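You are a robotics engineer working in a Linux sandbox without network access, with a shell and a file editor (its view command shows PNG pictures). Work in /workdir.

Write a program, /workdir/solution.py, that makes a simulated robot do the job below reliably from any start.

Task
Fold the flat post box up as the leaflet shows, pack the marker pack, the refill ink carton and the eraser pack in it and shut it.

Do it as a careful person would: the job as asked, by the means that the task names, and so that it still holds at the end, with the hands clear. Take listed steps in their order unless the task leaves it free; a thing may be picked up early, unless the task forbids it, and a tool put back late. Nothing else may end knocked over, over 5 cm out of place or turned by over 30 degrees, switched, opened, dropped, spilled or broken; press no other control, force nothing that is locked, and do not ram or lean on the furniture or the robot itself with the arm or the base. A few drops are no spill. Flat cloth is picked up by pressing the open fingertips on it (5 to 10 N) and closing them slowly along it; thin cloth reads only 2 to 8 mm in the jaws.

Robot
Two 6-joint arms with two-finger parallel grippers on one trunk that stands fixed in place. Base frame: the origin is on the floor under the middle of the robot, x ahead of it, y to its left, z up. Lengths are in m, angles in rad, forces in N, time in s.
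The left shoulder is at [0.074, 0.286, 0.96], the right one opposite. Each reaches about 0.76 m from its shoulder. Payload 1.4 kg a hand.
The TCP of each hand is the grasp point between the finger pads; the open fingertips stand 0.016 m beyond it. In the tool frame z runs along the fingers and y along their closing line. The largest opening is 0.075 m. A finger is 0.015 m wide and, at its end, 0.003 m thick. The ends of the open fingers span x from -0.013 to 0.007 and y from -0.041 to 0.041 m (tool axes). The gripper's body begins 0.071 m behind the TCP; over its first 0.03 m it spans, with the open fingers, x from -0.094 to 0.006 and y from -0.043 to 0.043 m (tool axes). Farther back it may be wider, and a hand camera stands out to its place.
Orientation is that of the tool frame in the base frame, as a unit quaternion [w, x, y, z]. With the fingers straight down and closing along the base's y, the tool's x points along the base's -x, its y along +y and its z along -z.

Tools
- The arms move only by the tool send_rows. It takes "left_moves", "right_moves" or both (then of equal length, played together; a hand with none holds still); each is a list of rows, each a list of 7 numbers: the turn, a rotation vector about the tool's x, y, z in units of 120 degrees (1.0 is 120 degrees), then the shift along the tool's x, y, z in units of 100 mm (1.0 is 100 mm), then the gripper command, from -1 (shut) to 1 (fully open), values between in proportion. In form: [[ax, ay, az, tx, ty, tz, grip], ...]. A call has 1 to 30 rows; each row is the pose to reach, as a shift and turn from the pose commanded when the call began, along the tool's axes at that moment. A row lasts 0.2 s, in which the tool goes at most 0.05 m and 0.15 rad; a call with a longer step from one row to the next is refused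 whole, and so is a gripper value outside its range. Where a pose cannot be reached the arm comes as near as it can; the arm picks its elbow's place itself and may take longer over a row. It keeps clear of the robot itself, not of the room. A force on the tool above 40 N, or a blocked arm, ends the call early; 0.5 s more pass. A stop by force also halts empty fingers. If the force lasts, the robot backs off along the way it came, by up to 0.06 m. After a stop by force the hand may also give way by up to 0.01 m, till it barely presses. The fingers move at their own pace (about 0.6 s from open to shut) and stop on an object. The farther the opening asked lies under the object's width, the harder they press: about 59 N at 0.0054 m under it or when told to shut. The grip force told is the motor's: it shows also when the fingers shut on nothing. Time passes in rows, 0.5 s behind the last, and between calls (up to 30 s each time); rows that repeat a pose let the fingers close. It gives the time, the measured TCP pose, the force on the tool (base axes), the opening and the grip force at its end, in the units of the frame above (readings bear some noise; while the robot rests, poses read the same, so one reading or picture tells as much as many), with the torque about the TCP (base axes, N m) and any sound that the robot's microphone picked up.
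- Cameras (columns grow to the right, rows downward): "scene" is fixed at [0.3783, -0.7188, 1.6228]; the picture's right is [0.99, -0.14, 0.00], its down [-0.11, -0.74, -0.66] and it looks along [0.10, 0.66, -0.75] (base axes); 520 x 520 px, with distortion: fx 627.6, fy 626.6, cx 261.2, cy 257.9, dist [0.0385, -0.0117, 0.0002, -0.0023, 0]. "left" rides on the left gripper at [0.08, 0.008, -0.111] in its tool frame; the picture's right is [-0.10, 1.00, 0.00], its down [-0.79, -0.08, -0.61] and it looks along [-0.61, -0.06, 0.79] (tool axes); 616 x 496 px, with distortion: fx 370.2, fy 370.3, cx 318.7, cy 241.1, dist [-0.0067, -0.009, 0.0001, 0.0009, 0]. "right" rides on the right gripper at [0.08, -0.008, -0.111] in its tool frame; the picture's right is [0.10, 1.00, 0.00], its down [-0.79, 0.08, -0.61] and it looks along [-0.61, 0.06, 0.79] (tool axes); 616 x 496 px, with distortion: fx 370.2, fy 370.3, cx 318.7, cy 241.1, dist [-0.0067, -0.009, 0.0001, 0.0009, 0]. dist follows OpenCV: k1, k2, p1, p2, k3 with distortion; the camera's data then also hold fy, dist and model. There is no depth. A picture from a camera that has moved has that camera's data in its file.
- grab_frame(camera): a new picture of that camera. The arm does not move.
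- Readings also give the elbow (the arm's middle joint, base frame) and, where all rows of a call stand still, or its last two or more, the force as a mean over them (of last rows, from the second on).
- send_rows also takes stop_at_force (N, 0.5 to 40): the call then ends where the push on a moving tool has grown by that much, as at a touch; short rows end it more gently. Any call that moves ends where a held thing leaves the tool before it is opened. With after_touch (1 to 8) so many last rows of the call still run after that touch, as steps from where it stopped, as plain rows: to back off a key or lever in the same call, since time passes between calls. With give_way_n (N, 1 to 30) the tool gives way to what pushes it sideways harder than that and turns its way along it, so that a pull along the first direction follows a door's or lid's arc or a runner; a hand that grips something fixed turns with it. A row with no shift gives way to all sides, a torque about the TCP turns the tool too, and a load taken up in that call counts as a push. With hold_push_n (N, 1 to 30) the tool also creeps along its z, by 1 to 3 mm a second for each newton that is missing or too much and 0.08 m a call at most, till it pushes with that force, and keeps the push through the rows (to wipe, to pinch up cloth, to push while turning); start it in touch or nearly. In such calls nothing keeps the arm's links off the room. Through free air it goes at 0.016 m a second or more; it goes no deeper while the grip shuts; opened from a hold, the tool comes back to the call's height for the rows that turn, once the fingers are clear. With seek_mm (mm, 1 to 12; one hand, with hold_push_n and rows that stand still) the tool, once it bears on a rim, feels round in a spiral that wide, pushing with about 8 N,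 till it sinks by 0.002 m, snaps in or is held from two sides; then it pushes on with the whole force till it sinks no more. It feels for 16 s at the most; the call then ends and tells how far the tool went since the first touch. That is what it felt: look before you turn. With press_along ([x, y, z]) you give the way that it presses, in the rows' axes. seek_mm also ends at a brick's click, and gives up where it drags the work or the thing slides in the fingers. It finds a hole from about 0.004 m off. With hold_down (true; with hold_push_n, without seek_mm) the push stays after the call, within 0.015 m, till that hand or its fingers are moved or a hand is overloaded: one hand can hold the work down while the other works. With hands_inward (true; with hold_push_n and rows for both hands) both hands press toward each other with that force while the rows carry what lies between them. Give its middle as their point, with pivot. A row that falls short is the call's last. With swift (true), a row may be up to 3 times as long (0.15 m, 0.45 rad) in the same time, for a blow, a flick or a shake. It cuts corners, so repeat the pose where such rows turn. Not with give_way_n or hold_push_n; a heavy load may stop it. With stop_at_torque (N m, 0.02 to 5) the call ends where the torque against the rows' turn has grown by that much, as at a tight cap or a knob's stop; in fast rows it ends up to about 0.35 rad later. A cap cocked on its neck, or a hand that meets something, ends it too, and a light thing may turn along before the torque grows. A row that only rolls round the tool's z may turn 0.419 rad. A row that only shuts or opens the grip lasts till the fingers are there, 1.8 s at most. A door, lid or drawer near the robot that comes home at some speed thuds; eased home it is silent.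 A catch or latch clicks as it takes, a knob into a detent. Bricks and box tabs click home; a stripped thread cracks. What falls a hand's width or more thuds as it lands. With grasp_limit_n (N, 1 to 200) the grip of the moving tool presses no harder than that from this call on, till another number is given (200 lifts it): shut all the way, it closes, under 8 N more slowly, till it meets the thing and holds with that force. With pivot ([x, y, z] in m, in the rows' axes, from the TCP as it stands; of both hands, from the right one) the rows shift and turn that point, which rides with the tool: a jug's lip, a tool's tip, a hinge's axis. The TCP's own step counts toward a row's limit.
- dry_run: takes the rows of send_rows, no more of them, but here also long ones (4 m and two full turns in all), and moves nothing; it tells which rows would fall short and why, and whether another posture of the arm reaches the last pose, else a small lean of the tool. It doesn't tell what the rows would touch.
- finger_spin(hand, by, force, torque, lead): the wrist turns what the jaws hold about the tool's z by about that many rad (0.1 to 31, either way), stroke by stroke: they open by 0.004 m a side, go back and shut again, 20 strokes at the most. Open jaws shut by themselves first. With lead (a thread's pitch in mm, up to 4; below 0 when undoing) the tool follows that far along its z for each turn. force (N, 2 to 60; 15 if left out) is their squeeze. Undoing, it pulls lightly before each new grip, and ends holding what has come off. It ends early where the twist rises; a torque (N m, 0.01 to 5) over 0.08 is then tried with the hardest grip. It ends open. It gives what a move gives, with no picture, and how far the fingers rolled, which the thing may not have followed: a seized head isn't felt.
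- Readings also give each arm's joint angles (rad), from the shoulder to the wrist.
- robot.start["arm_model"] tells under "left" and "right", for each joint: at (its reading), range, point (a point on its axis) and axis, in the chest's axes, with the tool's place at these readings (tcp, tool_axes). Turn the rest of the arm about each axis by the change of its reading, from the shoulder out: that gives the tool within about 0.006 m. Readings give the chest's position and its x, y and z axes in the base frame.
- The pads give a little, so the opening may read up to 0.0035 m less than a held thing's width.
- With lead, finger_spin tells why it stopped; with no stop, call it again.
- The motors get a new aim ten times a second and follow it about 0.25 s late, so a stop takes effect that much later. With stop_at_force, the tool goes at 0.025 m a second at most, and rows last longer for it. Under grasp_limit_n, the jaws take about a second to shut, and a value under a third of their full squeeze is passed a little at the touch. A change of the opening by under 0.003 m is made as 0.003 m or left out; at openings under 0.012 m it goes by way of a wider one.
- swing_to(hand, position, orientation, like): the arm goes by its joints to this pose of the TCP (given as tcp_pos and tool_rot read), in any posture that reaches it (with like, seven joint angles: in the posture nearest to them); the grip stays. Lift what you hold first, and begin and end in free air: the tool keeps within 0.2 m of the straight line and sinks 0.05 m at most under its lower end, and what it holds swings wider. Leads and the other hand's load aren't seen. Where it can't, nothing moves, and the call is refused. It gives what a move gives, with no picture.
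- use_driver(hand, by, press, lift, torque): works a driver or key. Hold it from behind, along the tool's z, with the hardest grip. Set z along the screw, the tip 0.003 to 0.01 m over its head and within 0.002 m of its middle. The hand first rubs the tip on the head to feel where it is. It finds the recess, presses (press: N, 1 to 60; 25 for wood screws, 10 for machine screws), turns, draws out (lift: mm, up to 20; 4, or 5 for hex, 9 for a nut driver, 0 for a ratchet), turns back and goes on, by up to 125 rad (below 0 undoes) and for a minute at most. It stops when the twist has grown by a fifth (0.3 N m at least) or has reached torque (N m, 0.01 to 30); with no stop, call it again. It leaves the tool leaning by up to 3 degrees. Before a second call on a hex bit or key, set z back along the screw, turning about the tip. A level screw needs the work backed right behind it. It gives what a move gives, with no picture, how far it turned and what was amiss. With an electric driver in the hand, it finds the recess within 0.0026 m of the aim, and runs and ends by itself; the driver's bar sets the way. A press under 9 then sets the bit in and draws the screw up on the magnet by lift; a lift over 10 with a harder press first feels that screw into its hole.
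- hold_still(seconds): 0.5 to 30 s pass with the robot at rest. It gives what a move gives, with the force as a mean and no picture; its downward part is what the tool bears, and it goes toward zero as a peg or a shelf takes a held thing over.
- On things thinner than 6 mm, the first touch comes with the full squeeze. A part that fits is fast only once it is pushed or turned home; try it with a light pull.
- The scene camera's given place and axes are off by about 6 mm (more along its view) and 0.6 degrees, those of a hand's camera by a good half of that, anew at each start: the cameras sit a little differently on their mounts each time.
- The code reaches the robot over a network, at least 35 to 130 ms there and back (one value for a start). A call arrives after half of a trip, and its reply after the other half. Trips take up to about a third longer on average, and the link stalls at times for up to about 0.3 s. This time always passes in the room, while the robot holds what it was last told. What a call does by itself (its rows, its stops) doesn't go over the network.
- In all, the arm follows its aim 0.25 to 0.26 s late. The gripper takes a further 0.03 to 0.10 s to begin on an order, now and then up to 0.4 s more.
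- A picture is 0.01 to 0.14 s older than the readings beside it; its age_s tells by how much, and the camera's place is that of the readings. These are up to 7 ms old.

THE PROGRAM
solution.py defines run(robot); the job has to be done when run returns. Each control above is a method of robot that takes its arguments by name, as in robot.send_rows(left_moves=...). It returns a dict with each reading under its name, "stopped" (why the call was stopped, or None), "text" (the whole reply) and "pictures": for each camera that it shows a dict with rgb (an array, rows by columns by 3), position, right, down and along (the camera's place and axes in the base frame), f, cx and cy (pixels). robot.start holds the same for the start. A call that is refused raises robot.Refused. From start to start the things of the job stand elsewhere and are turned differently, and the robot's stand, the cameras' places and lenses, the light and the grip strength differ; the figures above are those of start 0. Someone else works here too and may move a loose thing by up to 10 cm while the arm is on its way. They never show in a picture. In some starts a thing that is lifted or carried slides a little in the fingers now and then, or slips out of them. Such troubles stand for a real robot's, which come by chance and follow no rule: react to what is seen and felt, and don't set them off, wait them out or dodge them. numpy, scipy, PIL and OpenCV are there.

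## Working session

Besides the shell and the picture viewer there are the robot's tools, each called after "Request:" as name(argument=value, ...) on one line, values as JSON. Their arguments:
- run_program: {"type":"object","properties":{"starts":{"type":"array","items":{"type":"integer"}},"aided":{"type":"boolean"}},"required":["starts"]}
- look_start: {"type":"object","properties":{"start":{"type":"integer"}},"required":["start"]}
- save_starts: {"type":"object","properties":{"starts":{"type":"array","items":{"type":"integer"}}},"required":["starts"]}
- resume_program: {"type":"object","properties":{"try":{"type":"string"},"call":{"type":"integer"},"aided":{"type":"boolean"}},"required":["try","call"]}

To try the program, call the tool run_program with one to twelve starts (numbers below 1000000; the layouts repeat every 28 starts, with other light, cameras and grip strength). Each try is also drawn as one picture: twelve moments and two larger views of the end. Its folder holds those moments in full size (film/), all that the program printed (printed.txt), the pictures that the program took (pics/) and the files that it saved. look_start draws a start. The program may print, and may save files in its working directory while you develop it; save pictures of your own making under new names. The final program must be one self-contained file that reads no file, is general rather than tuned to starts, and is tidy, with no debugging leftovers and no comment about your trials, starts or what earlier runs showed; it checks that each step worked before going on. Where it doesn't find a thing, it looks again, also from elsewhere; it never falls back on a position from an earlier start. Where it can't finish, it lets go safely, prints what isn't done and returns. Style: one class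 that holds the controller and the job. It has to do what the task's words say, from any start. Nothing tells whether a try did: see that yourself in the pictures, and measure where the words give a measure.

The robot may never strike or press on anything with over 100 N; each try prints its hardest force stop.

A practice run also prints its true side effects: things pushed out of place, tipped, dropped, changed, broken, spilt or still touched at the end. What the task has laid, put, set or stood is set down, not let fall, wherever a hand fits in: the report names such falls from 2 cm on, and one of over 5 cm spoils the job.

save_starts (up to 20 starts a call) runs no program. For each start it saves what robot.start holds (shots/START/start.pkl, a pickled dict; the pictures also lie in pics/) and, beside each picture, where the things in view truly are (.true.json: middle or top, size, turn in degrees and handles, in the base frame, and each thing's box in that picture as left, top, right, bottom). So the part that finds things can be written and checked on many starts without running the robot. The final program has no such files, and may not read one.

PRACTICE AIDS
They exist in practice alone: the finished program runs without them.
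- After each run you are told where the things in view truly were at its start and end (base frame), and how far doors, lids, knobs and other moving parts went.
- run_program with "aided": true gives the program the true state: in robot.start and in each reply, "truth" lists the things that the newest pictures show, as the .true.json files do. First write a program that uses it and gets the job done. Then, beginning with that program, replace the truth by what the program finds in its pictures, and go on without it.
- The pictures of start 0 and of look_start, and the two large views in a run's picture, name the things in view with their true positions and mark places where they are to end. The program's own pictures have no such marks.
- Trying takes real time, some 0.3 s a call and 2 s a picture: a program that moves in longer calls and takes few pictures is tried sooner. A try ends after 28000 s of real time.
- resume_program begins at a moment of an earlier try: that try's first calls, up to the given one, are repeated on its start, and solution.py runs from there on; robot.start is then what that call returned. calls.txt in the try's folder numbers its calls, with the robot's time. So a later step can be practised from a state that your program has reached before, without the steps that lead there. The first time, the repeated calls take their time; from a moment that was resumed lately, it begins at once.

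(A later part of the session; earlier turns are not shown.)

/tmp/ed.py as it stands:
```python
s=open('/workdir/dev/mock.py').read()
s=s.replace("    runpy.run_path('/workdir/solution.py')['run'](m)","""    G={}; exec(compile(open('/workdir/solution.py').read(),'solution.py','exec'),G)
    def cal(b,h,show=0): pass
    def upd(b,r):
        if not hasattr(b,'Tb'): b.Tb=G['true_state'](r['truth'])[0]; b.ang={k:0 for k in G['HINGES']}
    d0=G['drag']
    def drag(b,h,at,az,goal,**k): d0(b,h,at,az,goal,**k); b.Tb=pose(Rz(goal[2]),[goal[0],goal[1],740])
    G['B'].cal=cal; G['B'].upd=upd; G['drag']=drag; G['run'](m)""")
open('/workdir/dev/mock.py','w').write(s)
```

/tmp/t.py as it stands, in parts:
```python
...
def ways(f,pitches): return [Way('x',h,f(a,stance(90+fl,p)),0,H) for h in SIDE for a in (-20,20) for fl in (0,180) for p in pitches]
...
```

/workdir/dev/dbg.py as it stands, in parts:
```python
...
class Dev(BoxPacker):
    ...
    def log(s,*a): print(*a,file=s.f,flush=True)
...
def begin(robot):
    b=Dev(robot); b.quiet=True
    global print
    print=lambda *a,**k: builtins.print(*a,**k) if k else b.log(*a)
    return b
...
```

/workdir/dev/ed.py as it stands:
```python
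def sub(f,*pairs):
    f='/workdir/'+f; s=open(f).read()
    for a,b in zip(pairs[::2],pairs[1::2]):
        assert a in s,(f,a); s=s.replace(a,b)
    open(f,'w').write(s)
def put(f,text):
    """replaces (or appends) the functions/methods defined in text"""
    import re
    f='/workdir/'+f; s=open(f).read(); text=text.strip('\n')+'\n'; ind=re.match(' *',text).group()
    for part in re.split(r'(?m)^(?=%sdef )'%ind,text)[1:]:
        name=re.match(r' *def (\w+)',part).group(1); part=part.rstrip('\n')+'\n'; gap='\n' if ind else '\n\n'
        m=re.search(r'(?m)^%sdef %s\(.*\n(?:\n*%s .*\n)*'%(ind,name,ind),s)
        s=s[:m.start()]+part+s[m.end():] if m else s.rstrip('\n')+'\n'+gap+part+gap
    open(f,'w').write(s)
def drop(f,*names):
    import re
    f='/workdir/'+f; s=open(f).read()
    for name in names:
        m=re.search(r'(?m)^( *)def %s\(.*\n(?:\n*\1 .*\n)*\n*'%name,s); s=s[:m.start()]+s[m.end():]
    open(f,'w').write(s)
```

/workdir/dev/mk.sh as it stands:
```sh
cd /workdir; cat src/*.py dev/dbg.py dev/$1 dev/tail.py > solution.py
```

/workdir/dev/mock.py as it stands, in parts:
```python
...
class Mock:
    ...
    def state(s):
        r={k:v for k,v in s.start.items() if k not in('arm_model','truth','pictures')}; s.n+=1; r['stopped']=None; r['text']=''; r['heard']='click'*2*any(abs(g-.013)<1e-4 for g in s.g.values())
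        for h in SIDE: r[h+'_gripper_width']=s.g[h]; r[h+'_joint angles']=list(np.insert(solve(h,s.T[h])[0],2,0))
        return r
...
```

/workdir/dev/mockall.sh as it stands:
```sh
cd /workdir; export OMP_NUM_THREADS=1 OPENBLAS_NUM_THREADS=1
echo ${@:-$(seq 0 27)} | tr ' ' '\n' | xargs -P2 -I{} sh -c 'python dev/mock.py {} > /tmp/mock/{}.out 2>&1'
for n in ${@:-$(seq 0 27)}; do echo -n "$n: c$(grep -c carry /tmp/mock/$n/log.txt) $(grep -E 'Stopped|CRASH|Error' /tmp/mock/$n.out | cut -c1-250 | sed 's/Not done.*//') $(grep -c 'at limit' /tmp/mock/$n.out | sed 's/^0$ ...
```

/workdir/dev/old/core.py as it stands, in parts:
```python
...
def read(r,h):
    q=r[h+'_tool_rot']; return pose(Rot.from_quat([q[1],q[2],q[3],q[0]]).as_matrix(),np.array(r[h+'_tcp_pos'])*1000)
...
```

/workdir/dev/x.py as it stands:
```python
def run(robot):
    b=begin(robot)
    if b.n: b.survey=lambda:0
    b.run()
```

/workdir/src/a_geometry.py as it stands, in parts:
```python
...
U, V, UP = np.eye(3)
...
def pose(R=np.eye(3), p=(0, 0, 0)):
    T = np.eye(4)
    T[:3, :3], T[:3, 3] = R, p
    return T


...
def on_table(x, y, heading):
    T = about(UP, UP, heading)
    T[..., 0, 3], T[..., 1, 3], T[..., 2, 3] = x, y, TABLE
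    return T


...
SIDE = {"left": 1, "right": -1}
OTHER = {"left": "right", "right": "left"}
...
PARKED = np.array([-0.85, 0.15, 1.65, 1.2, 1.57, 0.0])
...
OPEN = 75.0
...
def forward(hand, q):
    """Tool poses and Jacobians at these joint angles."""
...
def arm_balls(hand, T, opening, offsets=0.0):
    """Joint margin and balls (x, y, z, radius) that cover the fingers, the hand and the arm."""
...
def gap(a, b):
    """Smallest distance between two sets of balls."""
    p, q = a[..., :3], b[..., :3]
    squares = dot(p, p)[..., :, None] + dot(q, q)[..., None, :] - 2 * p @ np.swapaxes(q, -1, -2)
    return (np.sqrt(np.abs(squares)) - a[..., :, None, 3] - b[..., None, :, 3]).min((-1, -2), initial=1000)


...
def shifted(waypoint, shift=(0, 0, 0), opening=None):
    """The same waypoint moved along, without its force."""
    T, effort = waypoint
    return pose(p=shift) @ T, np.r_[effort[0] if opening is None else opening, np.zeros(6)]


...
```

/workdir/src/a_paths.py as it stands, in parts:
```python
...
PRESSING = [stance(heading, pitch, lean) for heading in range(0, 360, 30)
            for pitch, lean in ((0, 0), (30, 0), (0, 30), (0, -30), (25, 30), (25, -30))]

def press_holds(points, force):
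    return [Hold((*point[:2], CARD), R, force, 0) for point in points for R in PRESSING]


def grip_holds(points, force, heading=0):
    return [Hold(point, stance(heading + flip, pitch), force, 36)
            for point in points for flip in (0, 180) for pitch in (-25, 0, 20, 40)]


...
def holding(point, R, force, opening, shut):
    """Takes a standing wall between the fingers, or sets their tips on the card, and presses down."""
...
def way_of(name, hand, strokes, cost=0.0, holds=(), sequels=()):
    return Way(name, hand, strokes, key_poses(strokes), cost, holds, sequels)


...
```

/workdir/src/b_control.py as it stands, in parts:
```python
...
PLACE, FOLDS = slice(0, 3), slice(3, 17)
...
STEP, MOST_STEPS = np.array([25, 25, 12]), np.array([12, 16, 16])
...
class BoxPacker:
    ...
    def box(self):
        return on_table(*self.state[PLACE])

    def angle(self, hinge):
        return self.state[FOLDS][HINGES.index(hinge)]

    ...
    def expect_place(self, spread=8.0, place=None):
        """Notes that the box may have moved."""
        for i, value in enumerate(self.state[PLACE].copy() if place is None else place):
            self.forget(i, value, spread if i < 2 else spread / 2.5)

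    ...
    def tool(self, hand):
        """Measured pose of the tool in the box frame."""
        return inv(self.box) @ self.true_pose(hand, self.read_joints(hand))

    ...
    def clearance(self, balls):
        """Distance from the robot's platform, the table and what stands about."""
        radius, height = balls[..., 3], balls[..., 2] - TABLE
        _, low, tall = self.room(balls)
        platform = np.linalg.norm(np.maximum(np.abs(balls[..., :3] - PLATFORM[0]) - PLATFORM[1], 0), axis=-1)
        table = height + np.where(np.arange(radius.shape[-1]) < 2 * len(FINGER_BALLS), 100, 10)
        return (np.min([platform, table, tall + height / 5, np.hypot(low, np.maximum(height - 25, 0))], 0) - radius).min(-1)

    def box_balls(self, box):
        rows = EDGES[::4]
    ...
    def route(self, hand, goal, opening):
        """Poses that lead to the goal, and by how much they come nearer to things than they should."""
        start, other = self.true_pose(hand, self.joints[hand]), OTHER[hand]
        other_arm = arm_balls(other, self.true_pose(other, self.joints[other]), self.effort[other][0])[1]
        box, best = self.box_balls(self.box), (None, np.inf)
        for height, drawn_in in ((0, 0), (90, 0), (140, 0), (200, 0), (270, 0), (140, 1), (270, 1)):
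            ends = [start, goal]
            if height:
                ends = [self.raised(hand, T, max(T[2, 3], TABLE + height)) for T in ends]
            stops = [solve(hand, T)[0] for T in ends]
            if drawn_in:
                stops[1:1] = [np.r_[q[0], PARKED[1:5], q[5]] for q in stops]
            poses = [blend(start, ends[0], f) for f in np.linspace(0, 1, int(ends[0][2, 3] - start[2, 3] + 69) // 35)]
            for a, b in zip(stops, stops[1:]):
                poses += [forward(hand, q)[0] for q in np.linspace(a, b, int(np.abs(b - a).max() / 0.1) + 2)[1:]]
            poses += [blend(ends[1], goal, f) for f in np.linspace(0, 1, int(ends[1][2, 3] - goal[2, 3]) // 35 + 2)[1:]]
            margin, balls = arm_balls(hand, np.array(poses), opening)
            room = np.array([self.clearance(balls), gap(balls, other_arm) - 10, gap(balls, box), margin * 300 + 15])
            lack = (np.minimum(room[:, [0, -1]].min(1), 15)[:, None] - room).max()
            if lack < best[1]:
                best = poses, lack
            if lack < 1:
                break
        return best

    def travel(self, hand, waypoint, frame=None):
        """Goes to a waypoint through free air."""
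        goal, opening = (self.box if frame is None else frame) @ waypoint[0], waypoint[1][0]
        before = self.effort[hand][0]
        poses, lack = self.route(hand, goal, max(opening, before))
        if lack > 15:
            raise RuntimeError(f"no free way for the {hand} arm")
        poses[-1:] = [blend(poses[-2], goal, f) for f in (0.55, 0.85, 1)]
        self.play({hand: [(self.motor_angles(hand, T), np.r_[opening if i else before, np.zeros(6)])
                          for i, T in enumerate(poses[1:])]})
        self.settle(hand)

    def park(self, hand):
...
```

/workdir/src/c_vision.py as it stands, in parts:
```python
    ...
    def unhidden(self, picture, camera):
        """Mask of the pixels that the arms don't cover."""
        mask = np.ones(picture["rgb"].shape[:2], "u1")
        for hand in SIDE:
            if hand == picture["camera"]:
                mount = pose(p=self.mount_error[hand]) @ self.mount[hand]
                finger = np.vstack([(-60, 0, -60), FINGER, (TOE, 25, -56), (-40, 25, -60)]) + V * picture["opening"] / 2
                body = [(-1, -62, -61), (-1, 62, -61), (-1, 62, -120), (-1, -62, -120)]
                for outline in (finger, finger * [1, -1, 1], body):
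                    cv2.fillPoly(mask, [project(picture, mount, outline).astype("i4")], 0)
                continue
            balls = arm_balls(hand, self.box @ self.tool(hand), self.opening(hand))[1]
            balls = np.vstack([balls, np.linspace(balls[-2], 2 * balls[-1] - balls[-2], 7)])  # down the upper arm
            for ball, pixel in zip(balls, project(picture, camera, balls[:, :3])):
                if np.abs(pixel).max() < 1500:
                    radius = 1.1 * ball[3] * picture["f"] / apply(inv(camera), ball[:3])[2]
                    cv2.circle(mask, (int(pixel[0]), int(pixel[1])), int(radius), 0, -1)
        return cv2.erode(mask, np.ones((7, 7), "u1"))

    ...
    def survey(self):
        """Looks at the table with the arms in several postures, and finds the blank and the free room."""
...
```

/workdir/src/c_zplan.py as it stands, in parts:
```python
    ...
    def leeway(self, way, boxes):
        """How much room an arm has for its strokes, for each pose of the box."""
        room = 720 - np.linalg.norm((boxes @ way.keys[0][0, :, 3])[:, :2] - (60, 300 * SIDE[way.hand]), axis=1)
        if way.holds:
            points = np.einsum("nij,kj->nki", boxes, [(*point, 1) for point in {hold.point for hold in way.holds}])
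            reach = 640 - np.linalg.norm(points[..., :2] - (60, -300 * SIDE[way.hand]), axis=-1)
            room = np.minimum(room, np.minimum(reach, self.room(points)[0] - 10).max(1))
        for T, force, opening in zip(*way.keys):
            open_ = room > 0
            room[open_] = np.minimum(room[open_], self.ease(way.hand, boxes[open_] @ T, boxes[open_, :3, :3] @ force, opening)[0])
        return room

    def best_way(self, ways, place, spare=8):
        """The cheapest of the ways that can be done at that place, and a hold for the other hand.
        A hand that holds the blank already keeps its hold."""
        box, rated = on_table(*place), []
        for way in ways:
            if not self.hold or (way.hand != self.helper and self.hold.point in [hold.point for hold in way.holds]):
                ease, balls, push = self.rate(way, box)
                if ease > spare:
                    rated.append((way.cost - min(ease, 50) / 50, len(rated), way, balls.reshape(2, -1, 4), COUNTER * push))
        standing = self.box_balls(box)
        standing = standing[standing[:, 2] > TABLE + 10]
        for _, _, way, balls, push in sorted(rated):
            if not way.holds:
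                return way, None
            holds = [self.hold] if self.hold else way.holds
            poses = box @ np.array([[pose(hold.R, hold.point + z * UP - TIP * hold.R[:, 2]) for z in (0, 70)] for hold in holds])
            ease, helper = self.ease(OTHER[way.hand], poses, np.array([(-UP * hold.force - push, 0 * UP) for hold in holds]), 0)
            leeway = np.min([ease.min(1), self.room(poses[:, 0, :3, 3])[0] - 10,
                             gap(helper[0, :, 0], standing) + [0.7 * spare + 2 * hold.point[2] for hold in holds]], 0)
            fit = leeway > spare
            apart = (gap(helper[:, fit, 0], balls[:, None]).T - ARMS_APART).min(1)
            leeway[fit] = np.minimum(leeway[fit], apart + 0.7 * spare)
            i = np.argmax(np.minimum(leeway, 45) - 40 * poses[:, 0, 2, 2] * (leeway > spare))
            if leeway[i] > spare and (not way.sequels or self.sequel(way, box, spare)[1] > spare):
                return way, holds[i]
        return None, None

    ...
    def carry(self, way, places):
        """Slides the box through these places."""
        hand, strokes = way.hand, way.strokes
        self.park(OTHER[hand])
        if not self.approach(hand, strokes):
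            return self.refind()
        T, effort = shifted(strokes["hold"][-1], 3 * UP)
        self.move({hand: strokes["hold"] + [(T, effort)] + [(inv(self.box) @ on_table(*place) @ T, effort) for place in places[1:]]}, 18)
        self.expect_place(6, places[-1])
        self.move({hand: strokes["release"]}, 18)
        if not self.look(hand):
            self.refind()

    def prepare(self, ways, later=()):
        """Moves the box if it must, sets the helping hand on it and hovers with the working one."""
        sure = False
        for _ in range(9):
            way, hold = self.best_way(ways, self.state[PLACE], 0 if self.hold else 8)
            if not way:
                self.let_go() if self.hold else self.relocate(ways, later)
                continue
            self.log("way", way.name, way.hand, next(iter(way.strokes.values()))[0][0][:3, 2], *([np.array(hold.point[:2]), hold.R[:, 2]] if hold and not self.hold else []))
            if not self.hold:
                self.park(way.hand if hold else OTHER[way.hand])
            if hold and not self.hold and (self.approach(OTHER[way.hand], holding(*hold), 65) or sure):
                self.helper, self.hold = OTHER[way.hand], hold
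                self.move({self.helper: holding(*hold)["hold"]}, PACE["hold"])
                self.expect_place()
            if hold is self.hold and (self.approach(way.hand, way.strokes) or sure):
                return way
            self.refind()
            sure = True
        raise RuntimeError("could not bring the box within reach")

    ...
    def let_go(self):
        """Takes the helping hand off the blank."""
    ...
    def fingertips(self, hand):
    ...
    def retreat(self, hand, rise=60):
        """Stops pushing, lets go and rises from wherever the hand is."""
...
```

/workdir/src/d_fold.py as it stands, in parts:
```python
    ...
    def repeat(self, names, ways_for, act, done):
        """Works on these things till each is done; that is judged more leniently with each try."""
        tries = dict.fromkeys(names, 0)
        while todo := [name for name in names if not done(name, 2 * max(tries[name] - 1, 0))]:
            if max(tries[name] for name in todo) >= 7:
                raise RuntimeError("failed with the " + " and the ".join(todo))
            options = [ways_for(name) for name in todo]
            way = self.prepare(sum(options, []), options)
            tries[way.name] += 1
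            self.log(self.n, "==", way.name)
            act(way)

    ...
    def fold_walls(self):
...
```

View /workdir/v/a.png

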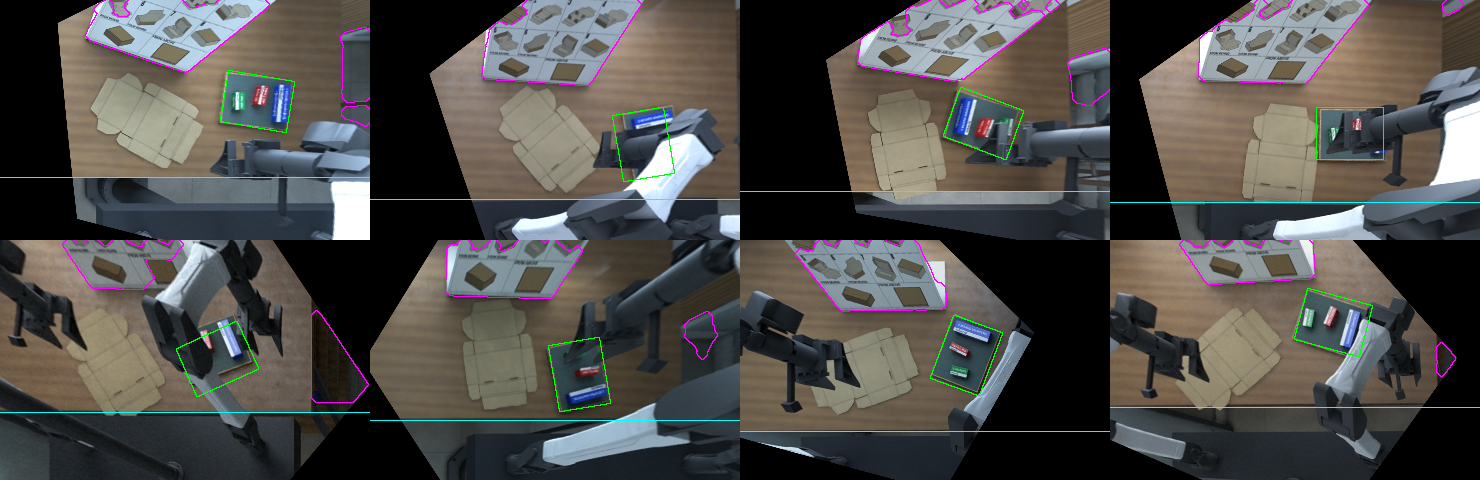

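```bash
cd /workdir && grep -h -i "blocked" runs/*/log.txt | cut -c1-200 | sort | uniq -c | head -5; python - <<'E'
exec(open('/workdir/dev/ed.py').read())
sub('src/a_paths.py','(25, 30), (25, -30))]','(25, 30), (25, -30), (48, 0))]')
put('src/a_paths.py','''
def firmness(hand, points):
    """A stretched arm presses less firmly; this counts like room."""
    return np.interp(np.linalg.norm(points[..., :2] - (60, 300 * SIDE[hand]), axis=-1), (590, 625, 640, 740), (50, 16, 8, 0))
''')
sub('src/c_zplan.py','''            reach = 640 - np.linalg.norm(points[..., :2] - (60, -300 * SIDE[way.hand]), axis=-1)
            room = np.minimum(room, np.minimum(reach, self''','''            room = np.minimum(room, np.minimum(firmness(OTHER[way.hand], points), self''',
'self.room(poses[:, 0, :3, 3])[0] - 10,','self.room(poses[:, 0, :3, 3])[0] - 10, firmness(OTHER[way.hand], poses[:, 0, :3, 3]),',
'''        sure = False
        for _ in range(9):
            way, hold = self.best_way(ways, self.state[PLACE], 0 if self.hold else 8)
            if not way:
                self.let_go() if self.hold else self.relocate(ways, later)
                continue''','''        sure, spare = False, 8
        for _ in range(9):
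            way, hold = self.best_way(ways, self.state[PLACE], 0 if self.hold else spare)
            if self.hold and not way:
                self.let_go()
                continue
            if not way:
                spare = self.relocate(ways, later) / 2
                continue''',
'''        T, effort = shifted(strokes["hold"][-1], 3 * UP)''','''        T, effort = strokes["hold"][-1]
        T = pose(p=3 * UP * (effort[3] == 0)) @ T''',
'self.expect_place(6, places[-1])','self.expect_place(6 - effort[3], places[-1])')
put('src/c_zplan.py','''
    def handles(self):
        """The ways to take hold of the box to slide it, and whether they can turn it too."""
        holds = grip_holds([(0, 91.5 * s, 25) for which, s in SIDE.items() if self.angle(which + " side") > 70], 0)
        holds += grip_holds([(-58, 0, 28)], 0, 90) * (self.clicks >= 2)
        presses = press_holds([(30, 0)], 8)[::7]
        return [way_of("base", hand, holding(*hold), 3 * hold.R[2, 2]) for hand in SIDE for hold in holds or presses], bool(holds)

    def relocate(self, ways, later):
        """Moves the box to a place where one of the ways can be done, and the later ones too if
        possible, or else to a place from which it gets there with another grip. Returns the room there."""
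        steps = np.indices(2 * MOST_STEPS + 1).reshape(3, -1).T - MOST_STEPS
        places = self.state[PLACE] + steps * STEP
        boxes, (handles, turning) = on_table(*places.T), self.handles()
        footing = np.where(turning | (steps[:, 2] == 0), self.footing(boxes), -np.inf)
        free = footing > min(footing[len(steps) // 2] - 3, 12)
        grips = np.zeros((len(steps), len(handles)), "i1")
        for i, handle in enumerate(handles):
            grips[free, i] = np.clip(self.leeway(handle, boxes[free]), 0, 50)

        def room_from(start):
            """The room that each handle has on the straight way to each place."""
            cells = np.rint(np.linspace(start + 0 * steps, steps, 12)).astype(int) + MOST_STEPS
            return grips[np.ravel_multi_index(cells.T, 2 * MOST_STEPS + 1)].min(1)

        steps, places, boxes, footing = (values[footing > 15] for values in (steps, places, boxes, footing))
        room = room_from(0)
        direct = room.max(1)
        leeways = [np.array([self.leeway(way, boxes) for way in options]) for options in [ways, *later]]
        for spare in (16, 8, 3):
            cost = np.linalg.norm(steps, axis=1) / 16 - np.minimum(footing, 40) / 40 + (direct < 12)
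            for i, (options, leeway) in enumerate(zip([ways, *later], leeways)):
                costs = np.array([[way.cost] for way in options]) + 2 - np.minimum(leeway, 50) / 25
                cost += np.where(leeway > spare, costs, 2.5 if i else np.inf).min(0) * 0.7 ** i
            for n in range(min(150, np.isfinite(cost).sum())):
                best = cost.argmin()
                via = np.minimum(direct, room_from(steps[best]).max(1))
                stop = best if direct[best] >= 12 else np.minimum(via, footing).argmax()
                if via[stop] >= 12 and self.best_way(ways, places[best], spare)[0]:
                    handle = handles[np.argmax(np.where(room[stop] >= 12, room[stop] / 25 - [h.cost for h in handles], -9))]
                    self.log("carry to", places[stop].round(), handle.hand, spare, n, places[best].round() if stop != best else "")
                    if steps[stop].any():
                        self.carry(handle, np.linspace(self.state[PLACE], places[stop], 12))
                    return spare
                cost += 0.5 * (np.abs(steps - steps[best]).max(1) < 3)
                cost[best] = np.inf
        raise RuntimeError("found no place where the arms reach the " + ways[0].name)
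''')
sub('src/d_fold.py','self.prepare(sum(options, []), options)','self.prepare(sum(options, []), options if len(todo) > 1 else ())')
sub('src/b_control.py','''        if lack > 15:
            raise''','''        if lack > 5 and not self.hold and frame is not None and self.route(OTHER[hand], forward(OTHER[hand], PARKED)[0], OPEN)[1] < 5:
            self.park(OTHER[hand])
            poses, lack = self.route(hand, goal, max(opening, before))
        if lack > 15:
            raise''','(140, 1), (270, 1))','(1, 1), (140, 1), (270, 1))')
E
sh dev/mk.sh x.py; time sh dev/mockall.sh 1 6 7 10 12 15 16 17 19 21 23 24 25 27
```

```text
      2   ## 17 ['stopped in row 12 (right hand): the arm was blocked; the commanded pose is now the measured one'] 
      1   ## 323 ['stops so far: 1', 'stopped in row 2 (right hand): the arm was blocked; the commanded pose is now the measured one']
      1   ## 335 ['stops so far: 2', 'stopped in row 2 (right hand): the arm was blocked (hand on something outside); the commanded pose is now the ']
      1   ## 36 ['stopped in row 10 (left hand): the arm was blocked; the commanded pose is now the measured one'] 
1: c5  | 6: c7  | 7: c9  | 10: c2 Stopped: no free way for the right arm.  | 12: c6  | 15: c7  | 16: c8  | 17: c7  | 19: c6  | 21: c9  | 23: c7  | 24: c10  | 25: c8  | 27: c2 Stopped: no free way for the right arm.  | 
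real	3m26.870s
user	6m17.087s
sys	0m18.679s
```

```bash
cd /workdir && python - <<'E'
exec(open('/workdir/dev/ed.py').read())
sub('src/b_control.py','''        for height, drawn_in in ((0, 0), (90, 0), (140, 0), (200, 0), (270, 0), (1, 1), (140, 1), (270, 1)):''','''        for detour, height in product(DETOURS, (0, 90, 140, 200, 270)):''',
'''            if drawn_in:
                stops[1:1] = [np.r_[q[0], PARKED[1:5], q[5]] for q in stops]
''','''            if any(detour):
                stops[1:1] = [q + (PARKED - q) * np.repeat(detour, (1, 4, 1)) for q in stops]
''','MATCH =','''# How far a detour takes the first joint, the middle ones and the last toward their parked angles.
DETOURS = [(0, 0, 0), (0, 1, 0), (0.4, 0, 0), (0.3, 0.5, 0), (0.5, 0.5, 1), (1, 0, 0)]
MATCH =''')
E
sh dev/mk.sh x.py; time sh dev/mockall.sh 10 27; tail -5 /tmp/mock/10/log.txt /tmp/mock/27/log.txt | cut -c1-150
```

```text
10: c2 Stopped: no free way for the right arm.  | 27: c2 Stopped: no free way for the right arm.  | 
real	0m11.178s
user	0m20.508s
sys	0m1.005s
tail: option used in invalid context -- 5
```

```bash
cd /workdir && cat > /tmp/o.py <<'E'
import sys; sys.argv=['x']
exec(open('/workdir/dev/mock.py').read().split("if __name__")[0])
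os.chdir('/tmp/mock')
for n in (10,27):
    b=begin(Mock(n)); b.survey()
    try: b.fold_walls()
    except RuntimeError as e:
        tb=e.__traceback__; names=[]
        while tb.tb_next: tb=tb.tb_next; names.append(tb.tb_frame.f_code.co_name)
        L=tb.tb_frame.f_locals; h=L['hand']; m,balls=arm_balls(h,np.array(L['poses']),L['opening']); o=OTHER[h]
        builtins.print(n,names,round(L['lack']),b.hold and b.hold.point,'\n',b.clearance(balls).round()[::2],(m*300).min().round(),'\n',gap(balls,arm_balls(o,b.box@b.tool(o),0)[1]).round()[::2],'\n',gap(balls,b.box_balls(b.box)).round()[::2]); builtins.print(open('log.txt').read()[-200:])
E
python /tmp/o.py
```

```text
10 ['fold_walls', 'repeat', 'prepare', 'relocate', 'carry', 'park', 'travel'] 33 None 
 [ 45.  40.  40.  66.  92. 111. 133. 143. 143. 143. 143. 143. 143. 143. 115.  63.  63.] 68.0 
 [ 39.  17.  -1.  -3.  31.  38.  63.  90. 117. 169. 220. 277. 347. 409. 416. 423. 423.] 
 [  1.  43.  89. 130. 169. 192. 218. 242. 270. 299. 329. 367. 405. 445. 451. 456. 456.]
k ear left [ 0. -0. -1.] [-145   60] [ 0.6  0.2 -0.8]
88 == left back ear
way right front ear left [ 0. -0. -1.] [150  60] [ 0.5  0.  -0.9]
100 == right front ear
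carry to [339. 176. 123.] left 16 1 

27 ['fold_walls', 'repeat', 'prepare', 'relocate', 'carry', 'park', 'travel'] 38 None 
 [ 58.  53.  50.  71.  96. 115. 137. 143. 143. 143. 143. 143. 143. 143. 143. 143. 143.] 53.0 
 [ 44.  11.  -8.  -6.  34.  41.  69.  98. 124. 177. 230. 284. 352. 412. 419. 426. 426.] 
 [  1.  43.  89. 129. 168. 190. 215. 243. 271. 302. 330. 368. 406. 445. 453. 458. 458.]
k ear left [ 0. -0. -1.] [-145   60] [ 0.4  0.2 -0.9]
89 == left back ear
way right front ear left [ 0. -0. -1.] [150  60] [ 0.5  0.  -0.9]
101 == right front ear
carry to [329. 122. 125.] left 16 1 
```

```bash
cd /workdir && python - <<'E'
exec(open('/workdir/dev/ed.py').read())
put('src/c_zplan.py','''
    def hands_off(self):
        """The hands leave in the reverse order of their coming, so that neither is in the other's way."""
        if self.hold:
            with suppress(RuntimeError):
                self.park(OTHER[self.helper])
            self.let_go()
''')
sub('src/c_zplan.py','''            if self.hold and not way:
                self.let_go()''','''            if self.hold and not way:
                self.hands_off()''')
sub('src/c_vision.py','self.let_go()','self.hands_off()')
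sub('src/e_pack.py','''                self.let_go()
                self.seek''','''                self.hands_off()
                self.seek''','''        self.let_go()
        for hand in SIDE:
            if self.fingertips(hand)[2] < 55:
                self.retreat(hand)
''','''        for hand in SIDE:
            if hand != self.helper and self.fingertips(hand)[2] < 55:
                self.retreat(hand)
        self.hands_off()
''')
E
cat > dev/lg.sh <<'E'
# lg.sh RUN : log of a run
cd /workdir; cat $(ls -d runs/$1* | tail -1)/log.txt | sed -E 's/np.float64//g; s/ +/ /g; s/\[ /[/g; s/\. / /g; s/\.\]/]/g'
E
sh dev/mk.sh x.py; sh dev/mockall.sh 10 27
```

```text
10: c5  | 27: c9  | 
```

Request:
run_program(starts=[0,1,3,5], aided=true)

```text
start 0: the program ran to its end; ended at 250 s after 153 calls; force stops 0; side effects: none; picture: runs/071_start0/film.png
truly, at the start (base frame, m): flat post box middle [0.441, 0.028, 0.741], turned -80.0 degrees; marker pack middle [0.481, -0.239, 0.758], turned 106.0 degrees; flat post box inside top [0.442, 0.029, 0.743], turned -80.0 degrees; refill ink carton middle [0.568, -0.238, 0.76], turned 99.0 degrees; eraser pack middle [0.639, -0.19, 0.757], turned 111.0 degrees; flat post box inner wall middle [0.303, 0.005, 0.741], turned to -0.0 degrees (shut 90.0, open 0.0); flat post box wall top middle [0.329, 0.009, 0.741], turned to -0.0 degrees (shut 90.0, open 0.0); flat post box front wall middle [0.356, 0.014, 0.741], turned to -0.0 degrees (shut 90.0, open 0.0); flat post box left front ear middle [0.335, 0.128, 0.741], turned to -0.0 degrees (shut 90.0, open 0.0); flat post box right front ear middle [0.374, -0.1, 0.741], turned to -0.0 degrees (shut 90.0, open 0.0); flat post box left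 side middle [0.421, 0.142, 0.741], turned to 0.0 degrees (shut 90.0, open 0.0); flat post box right side middle [0.46, -0.086, 0.741], turned to 0.0 degrees (shut 90.0, open 0.0); flat post box back wall middle [0.525, 0.043, 0.741], turned to -0.0 degrees (shut 90.0, open 0.0); flat post box left back ear middle [0.505, 0.156, 0.741], turned to 0.0 degrees (shut 90.0, open 0.0); flat post box right back ear middle [0.544, -0.071, 0.741], turned to 0.0 degrees (shut 90.0, open 0.0); flat post box lid middle [0.605, 0.056, 0.741], turned to -0.0 degrees (shut 90.0, open 0.0)
truly, at the end (base frame, m): flat post box middle [0.412, 0.133, 0.742], turned -119.0 degrees; marker pack middle [0.481, -0.239, 0.758], turned 106.0 degrees; flat post box inside top [0.414, 0.132, 0.743], turned -119.0 degrees; refill ink carton middle [0.568, -0.238, 0.76], turned 99.0 degrees; eraser pack middle [0.639, -0.19, 0.757], turned 111.0 degrees; flat post box left front ear middle [0.386, 0.264, 0.765], turned to -15.8 degrees (shut 90.0, open 0.0); flat post box inner wall middle [0.29, 0.201, 0.742], turned to -0.0 degrees (shut 90.0, open 0.0); flat post box wall top middle [0.313, 0.188, 0.742], turned to -0.0 degrees (shut 90.0, open 0.0); flat post box left side middle [0.458, 0.215, 0.766], turned to 84.6 degrees (shut 90.0, open 0.0); flat post box front wall middle [0.337, 0.175, 0.742], turned to 0.0 degrees (shut 90.0, open 0.0)
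truly, parts that move: flat post box inner wall turns from 90 (shut) to 0 (open) degrees: -0 at the start, -0 to -0 on the way, -0 at the end; flat post box wall top turns from 90 (shut) to 0 (open) degrees: -0 at the start, -0 to -0 on the way, -0 at the end; flat post box front wall turns from 90 (shut) to 0 (open) degrees: -0 at the start, -0 to -0 on the way, 0 at the end; flat post box left front ear turns from 90 (shut) to 0 (open) degrees: -0 at the start, -34.6 to -0 on the way, -15.8 at the end; flat post box right front ear turns from 90 (shut) to 0 (open) degrees: -0 at the start, -0 to 0.2 on the way, 0.1 at the end; flat post box left side turns from 90 (shut) to 0 (open) degrees: 0 at the start, 0 to 148.8 on the way, 84.6 at the end; flat post box right side turns from 90 (shut) to 0 (open) degrees: 0 at the start, 0 to 7.3 on the way, 0.9 at the end; flat post box back wall turns from 90 (shut) to 0 (open) degrees: -0 at the start, -0.1 to -0 on the way, -0 at the end

start 1: the program ran to its end; ended at 337 s after 187 calls; force stops 0; side effects: none; picture: runs/071_start1/film.png
truly, at the start (base frame, m): flat post box middle [0.452, 0.174, 0.741], turned -29.0 degrees; marker pack middle [0.534, -0.295, 0.758], turned 175.0 degrees; flat post box inside top [0.453, 0.175, 0.743], turned -29.0 degrees; refill ink carton middle [0.565, -0.213, 0.76], turned 168.0 degrees; eraser pack middle [0.545, -0.13, 0.757], turned 180.0 degrees; flat post box left front ear middle [0.309, 0.153, 0.741], turned to -0.0 degrees (shut 90.0, open 0.0); flat post box wall top middle [0.397, 0.075, 0.741], turned to -0.0 degrees (shut 90.0, open 0.0); flat post box inner wall middle [0.384, 0.051, 0.741], turned to -0.0 degrees (shut 90.0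, open 0.0); flat post box front wall middle [0.41, 0.099, 0.741], turned to -0.0 degrees (shut 90.0, open 0.0); flat post box left side middle [0.351, 0.23, 0.741], turned to 0.0 degrees (shut 90.0, open 0.0); flat post box right front ear middle [0.511, 0.041, 0.741], turned to -0.0 degrees (shut 90.0, open 0.0); flat post box left back ear middle [0.392, 0.304, 0.741], turned to 0.0 degrees (shut 90.0, open 0.0); flat post box back wall middle [0.494, 0.249, 0.741], turned to -0.0 degrees (shut 90.0, open 0.0); flat post box right side middle [0.553, 0.118, 0.741], turned to 0.0 degrees (shut 90.0, open 0.0); flat post box right back ear middle [0.594, 0.192, 0.741], turned to 0.0 degrees (shut 90.0, open 0.0); flat post box left lid wing middle [0.442, 0.372, 0.741], turned to 0.0 degrees (shut 90.0, open 0.0)
truly, at the end (base frame, m): flat post box middle [0.365, 0.175, 0.742], turned -77.0 degrees; marker pack middle [0.534, -0.295, 0.758], turned 175.0 degrees; flat post box inside top [0.366, 0.175, 0.743], turned -77.0 degrees; refill ink carton middle [0.565, -0.213, 0.76], turned 168.0 degrees; eraser pack middle [0.545, -0.13, 0.757], turned 180.0 degrees; flat post box left front ear middle [0.258, 0.259, 0.764], turned to -22.7 degrees (shut 90.0, open 0.0); flat post box left side middle [0.343, 0.268, 0.765], turned to 81.5 degrees (shut 90.0, open 0.0); flat post box left back ear middle [0.423, 0.295, 0.764], turned to -18.0 degrees (shut 90.0, open 0.0); flat post box left lid wing middle [0.506, 0.315, 0.742], turned to 1.3 degrees (shut 90.0, open 0.0); flat post box front wall middle [0.281, 0.155, 0.742], turned to 0.9 degrees (shut 90.0, open 0.0); flat post box wall top middle [0.254, 0.149, 0.742], turned to -2.3 degrees (shut 90.0, open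 0.0); flat post box back wall middle [0.448, 0.194, 0.742], turned to -0.0 degrees (shut 90.0, open 0.0); flat post box inner wall middle [0.228, 0.143, 0.742], turned to 0.0 degrees (shut 90.0, open 0.0)
truly, parts that move: flat post box left front ear turns from 90 (shut) to 0 (open) degrees: -0 at the start, -44.3 to -0 on the way, -22.7 at the end; flat post box wall top turns from 90 (shut) to 0 (open) degrees: -0 at the start, -8.6 to -0 on the way, -2.3 at the end; flat post box inner wall turns from 90 (shut) to 0 (open) degrees: -0 at the start, -7.1 to -0 on the way, 0 at the end; flat post box front wall turns from 90 (shut) to 0 (open) degrees: -0 at the start, -2.3 to 1.4 on the way, 0.9 at the end; flat post box left side turns from 90 (shut) to 0 (open) degrees: 0 at the start, 0 to 151.4 on the way, 81.5 at the end; flat post box right front ear turns from 90 (shut) to 0 (open) degrees: -0 at the start, -0 to 1.2 on the way, 0 at the end; flat post box left back ear turns from 90 (shut) to 0 (open) degrees: 0 at the start, -44.2 to 0.1 on the way, -18 at the end; flat post box back wall turns from 90 (shut) to 0 (open) degrees: -0 at the start, -0.1 to 1.1 on the way, -0 at the end

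start 3: the program ran to its end; ended at 685 s after 393 calls; force stops 0; side effects: none; picture: runs/071_start3/film.png
truly, at the start (base frame, m): flat post box middle [0.338, 0.033, 0.741], turned -58.0 degrees; marker pack middle [0.539, -0.243, 0.758], turned -72.0 degrees; flat post box inside top [0.339, 0.033, 0.743], turned -58.0 degrees; refill ink carton middle [0.452, -0.248, 0.76], turned -79.0 degrees; eraser pack middle [0.384, -0.299, 0.757], turned -67.0 degrees; flat post box front wall middle [0.265, -0.013, 0.741], turned to -0.0 degrees (shut 90.0, open 0.0); flat post box wall top middle [0.242, -0.028, 0.741], turned to -0.0 degrees (shut 90.0, open 0.0); flat post box inner wall middle [0.219, -0.042, 0.741], turned to -0.0 degrees (shut 90.0, open 0.0); flat post box left front ear middle [0.202, 0.084, 0.741], turned to -0.0 degrees (shut 90.0, open 0.0); flat post box left side middle [0.276, 0.13, 0.741], turned to 0.0 degrees (shut 90.0, open 0.0); flat post box back wall middle [0.41, 0.078, 0.741], turned to -0.0 degrees (shut 90.0, open 0.0); flat post box right front ear middle [0.325, -0.112, 0.741], turned to -0.0 degrees (shut 90.0, open 0.0); flat post box right side middle [0.399, -0.065, 0.741], turned to 0.0 degrees (shut 90.0, open 0.0); flat post box left back ear middle [0.348, 0.176, 0.741], turned to 0.0 degrees (shut 90.0, open 0.0); flat post box right back ear middle [0.471, -0.02, 0.741], turned to 0.0 degrees (shut 90.0, open 0.0); flat post box lid middle [0.478, 0.121, 0.741], turned to -0.0 degrees (shut 90.0, open 0.0)
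truly, at the end (base frame, m): flat post box middle [0.346, 0.108, 0.741], turned 22.0 degrees; marker pack middle [0.539, -0.243, 0.758], turned -72.0 degrees; flat post box inside top [0.345, 0.11, 0.743], turned 22.0 degrees; refill ink carton middle [0.452, -0.248, 0.76], turned -79.0 degrees; eraser pack middle [0.384, -0.299, 0.757], turned -67.0 degrees; flat post box lid flap middle [0.255, 0.333, 0.742], turned to 0.3 degrees (shut 90.0, open 0.0); flat post box right lid wing middle [0.379, 0.304, 0.742], turned to 0.1 degrees (shut 90.0, open 0.0); flat post box lid middle [0.283, 0.263, 0.742], turned to 0.1 degrees (shut 90.0, open 0.0); flat post box left lid wing middle [0.185, 0.226, 0.742], turned to 0.2 degrees (shut 90.0, open 0.0); goods work board middle [0.458, -0.267, 0.744], turned -74.0 degrees; flat post box back wall middle [0.314, 0.188, 0.741], turned to 0.0 degrees (shut 90.0, open 0.0); flat post box right back ear middle [0.383, 0.189, 0.766], turned to 85.5 degrees (shut 90.0, open 0.0); flat post box left back ear middle [0.215, 0.143, 0.764], turned to -32.0 degrees (shut 90.0, open 0.0)
truly, parts that move: flat post box front wall turns from 90 (shut) to 0 (open) degrees: -0 at the start, -5.5 to 90 on the way, 89.3 at the end; flat post box wall top turns from 90 (shut) to 0 (open) degrees: -0 at the start, -0.1 to 86.9 on the way, 85.8 at the end; flat post box inner wall turns from 90 (shut) to 0 (open) degrees: -0 at the start, -3.9 to 111 on the way, 93.4 at the end; flat post box left front ear turns from 90 (shut) to 0 (open) degrees: -0 at the start, -68 to -0 on the way, -61.6 at the end; flat post box left side turns from 90 (shut) to 0 (open) degrees: 0 at the start, 0 to 158.6 on the way, 84.7 at the end; flat post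 box back wall turns from 90 (shut) to 0 (open) degrees: -0 at the start, -3.8 to 6.5 on the way, 0 at the end; flat post box right front ear turns from 90 (shut) to 0 (open) degrees: -0 at the start, -23.2 to 153.9 on the way, 89.6 at the end; flat post box right side turns from 90 (shut) to 0 (open) degrees: 0 at the start, 0 to 144.9 on the way, 89 at the end

start 5: the program ran to its end; ended at 1072 s after 545 calls; force stops 1, the hardest at 40 N; side effects: none; picture: runs/071_start5/film.png
truly, at the start (base frame, m): flat post box middle [0.427, 0.128, 0.741], turned -108.0 degrees; marker pack middle [0.42, -0.138, 0.758], turned -13.0 degrees; flat post box inside top [0.429, 0.128, 0.743], turned -108.0 degrees; refill ink carton middle [0.378, -0.215, 0.76], turned -20.0 degrees; eraser pack middle [0.386, -0.3, 0.757], turned -8.0 degrees; flat post box front wall middle [0.346, 0.155, 0.741], turned to -0.0 degrees (shut 90.0, open 0.0); flat post box wall top middle [0.32, 0.163, 0.741], turned to -0.0 degrees (shut 90.0, open 0.0); flat post box inner wall middle [0.294, 0.171, 0.741], turned to -0.0 degrees (shut 90.0, open 0.0); flat post box right front ear middle [0.309, 0.045, 0.741], turned to -0.0 degrees (shut 90.0, open 0.0); flat post box right side middle [0.392, 0.018, 0.741], turned to 0.0 degrees (shut 90.0, open 0.0); flat post box left front ear middle [0.379, 0.265, 0.741], turned to -0.0 degrees (shut 90.0, open 0.0); goods work board middle [0.398, -0.22, 0.744], turned -15.0 degrees; flat post box left side middle [0.463, 0.238, 0.741], turned to 0.0 degrees (shut 90.0, open 0.0); flat post box back wall middle [0.509, 0.102, 0.741], turned to -0.0 degrees (shut 90.0, open 0.0); flat post box right back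 ear middle [0.473, -0.008, 0.741], turned to 0.0 degrees (shut 90.0, open 0.0); flat post box left back ear middle [0.544, 0.212, 0.741], turned to 0.0 degrees (shut 90.0, open 0.0)
truly, at the end (base frame, m): flat post box middle [0.565, 0.086, 0.741], turned 46.0 degrees; marker pack middle [0.42, -0.138, 0.758], turned -13.0 degrees; flat post box inside top [0.564, 0.088, 0.743], turned 46.0 degrees; refill ink carton middle [0.378, -0.215, 0.76], turned -20.0 degrees; eraser pack middle [0.386, -0.3, 0.757], turned -8.0 degrees; flat post box lid flap middle [0.401, 0.243, 0.788], turned to 56.3 degrees (shut 90.0, open 0.0); flat post box right lid wing middle [0.507, 0.263, 0.775], turned to 86.1 degrees (shut 90.0, open 0.0); goods work board middle [0.398, -0.22, 0.744], turned -15.0 degrees; flat post box lid middle [0.446, 0.2, 0.758], turned to 7.5 degrees (shut 90.0, open 0.0)
truly, parts that move: flat post box front wall turns from 90 (shut) to 0 (open) degrees: -0 at the start, -0 to 90.9 on the way, 89.4 at the end; flat post box wall top turns from 90 (shut) to 0 (open) degrees: -0 at the start, -0.5 to 98.3 on the way, 89 at the end; flat post box inner wall turns from 90 (shut) to 0 (open) degrees: -0 at the start, -8.4 to 111.1 on the way, 90.2 at the end; flat post box right front ear turns from 90 (shut) to 0 (open) degrees: -0 at the start, -27.5 to 156.2 on the way, 89.6 at the end; flat post box right side turns from 90 (shut) to 0 (open) degrees: 0 at the start, 0 to 146.3 on the way, 89.6 at the end; flat post box left front ear turns from 90 (shut) to 0 (open) degrees: -0 at the start, -27.9 to 154.7 on the way, 89.6 at the end; flat post box left side turns from 90 (shut) to 0 (open) degrees: 0 at the start, 0 to 146.6 on the way,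 89.5 at the end; flat post box back wall turns from 90 (shut) to 0 (open) degrees: -0 at the start, -7.8 to 53.6 on the way, 4.9 at the end
```

```bash
cd /workdir; for s in 0 1; do echo "#### $s"; sh dev/lg.sh 071_start$s | cut -c1-230 | head -36; done
```

```text
#### 0
7 look s 0.86 [-1 -17 1] 
8 look l 0.86 [4 -11 0] 
9 look r 0.87 [4 -7 0] 
way left side left [0.1 -0.2 -1 ] [-20 -33.5] [0 0.5 -0.9]
14 look r 0.87 [4 -6 -0] 
18 look l 0.85 [5 -9 0] 
19 == left side
27 16/9:0 21/14:1 22/14:1 23/16:12 24/13:27 26/14:35 l [5 87.2 42.8] F [-4 20 9] w45/7N [441 28 10] ls=47
29 look l 0.84 [5 -8 0] ls=43(45)
way left side left [0.1 -0.2 -1 ]
31 look l 0.82 [6 -8 0] 
32 == left side
35 enter l [11.2 97 24.7] F [-4 2 1] w41/0N [440 28 10] ls=45
59 release l [11.6 81.9 91.5] F [0 -1 -3] w36/0N [440 29 10] lfe=-16 ls=85 lbe=-16
60 look l 0.70 [6 -8 -0] ls=83(85) lfe=-0(-16) lbe=-0(-16)
carry to [422 121 -26] left 16 0 
65 look l 0.71 [5 -8 -0] lfe=-0(-16) lbe=-0(-16)
69 look l 0.75 [5 -7 0] lfe=-0(-16) lbe=-0(-16)
way right side right [0.6 0.1 -0.8] [0 58.5] [0 0 -1]
71 look l 0.80 [5 -8 0] lfe=-0(-16) lbe=-0(-16)
75 look r 0.82 [7 -6 0] lfe=-0(-16) lbe=-0(-16)
76 == right side
 ## 81 ['right hand out of reach, approached as far as the arm can: row 2 (row 2: the arm would meet the other arm; sho']
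82 16/5:0 23/9:1 28/12:4 29/14:8 r [9.4 -113.8 20.3] F [4 -7 -4] w45/7N [415 130 -27] rs=7
84 look r 0.82 [9 -7 0] lfe=-0(-16) lbe=-0(-16) rs=-0(-0)
way right side right [0.6 0.1 -0.8]
86 look r 0.82 [9 -7 -0] lfe=-0(-16) lbe=-0(-16)
87 == right side
 ## 92 ['right hand out of reach, approached as far as the arm can: row 2 (row 2: the arm would meet the other arm; sho']
93 16/8:0 22/9:2 27/10:3 29/12:6 r [10.2 -114.7 18 ] F [6 -12 -5] w45/6N [414 131 -28] rs=5
95 look r 0.82 [9 -7 0] lfe=-0(-16) lbe=-0(-16) rs=1(0)
way right side right [0.6 0.1 -0.8]
97 look r 0.81 [10 -8 0] lfe=-0(-16) lbe=-0(-16)
98 == right side
 ## 103 ['right hand out of reach, approached as far as the arm can: row 2 (row 2: the arm would meet the other arm; sho']
104 16/7:0 22/10:2 26/11:5 29/12:7 r [11.4 -114.5 19.9] F [5 -9 -6] w45/6N [414 132 -28] rs=7
#### 1
way left side left [0.1 -0.2 -1 ] [-20 -58.5] [0.6 -0.1 -0.8]
19 == left side
25 16/6:0 23/10:2 27/11:6 29/0:86 l [12.6 0.4 94.6] F [0 -3 -1] w44/0N [464 181 62] 
27 look l 0.85 [1 -2 1] ls=0(0)
way left side left [0.1 -0.2 -1 ]
30 == left side
36 16/7:0 23/12:2 26/11:4 29/0:86 l [22.1 3 94 ] F [1 -2 0] w44/0N [470 183 63] 
38 look l 0.86 [-0 1 0] ls=1(0)
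way left side left [0.1 -0.2 -1 ]
41 == left side
47 16/6:0 23/10:3 27/12:4 29/0:87 l [24.8 1.1 96.1] F [2 -4 2] w44/0N [473 183 63] 
49 look l 0.86 [-1 2 0] ls=1(0)
way left side left [0.1 -0.2 -1 ]
52 == left side
59 16/7:0 22/11:3 26/12:5 29/14:19 29/0:76 l [16.3 22.3 85 ] F [0 3 1] w44/0N [474 184 62] ls=38
61 look l 0.85 [-1 1 0] ls=37(38)
way left side left [0.1 -0.2 -1 ]
64 == left side
67 enter l [8.1 110.5 20.3] F [0 3 2] w44/0N [474 185 62] 
89 release l [9 90.7 91.7] F [0 -2 -4] w36/0N [475 185 62] lfe=-23 ls=86 lbe=-23
90 look l 0.76 [1 1 1] ls=87(86) lfe=-0(-23) lbe=0(-23)
carry to [376 186 15] left 16 0 
95 look l 0.73 [-1 2 0] lfe=-0(-23) lbe=0(-23)
99 look l 0.68 [-1 1 0] lfe=-0(-23) lbe=0(-23)
way right side left [0.1 0.2 -1 ] [-20 58.5] [0.7 0 -0.7]
103 look r 0.73 [-1 2 0] lfe=-0(-23) lbe=0(-23)
107 look l 0.80 [3 -0 1] ls=85(77) lfe=-0(-23) lbe=0(-23)
108 == right side
 ## 113 ['stopped in row 2 (left hand): the arm was blocked (hand on something outside); the commanded pose is now the m']
114 16/7:0 22/12:-1 25/12:-2 28/0:2 l [13.1 -126.4 7.1] F [0 0 0] w44/0N [378 187 15] ls=78
116 look l 0.68 [7 2 1] ls=86(79) lfe=-0(-23) lbe=0(-23) rs=4(1)
way right side left [0.1 0.2 -1 ]
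118 look l 0.73 [6 1 1] ls=86(79) lfe=-0(-23) lbe=0(-23)
119 == right side
 ## 123 ['stopped in row 2 (left hand): the arm was blocked (hand on something outside); the commanded pose is now the m']
124 16/6:0 23/8:-1 29/0:2 l [18.2 -117.6 8.1] F [1 0 1] w44/0N [379 187 14] 
```

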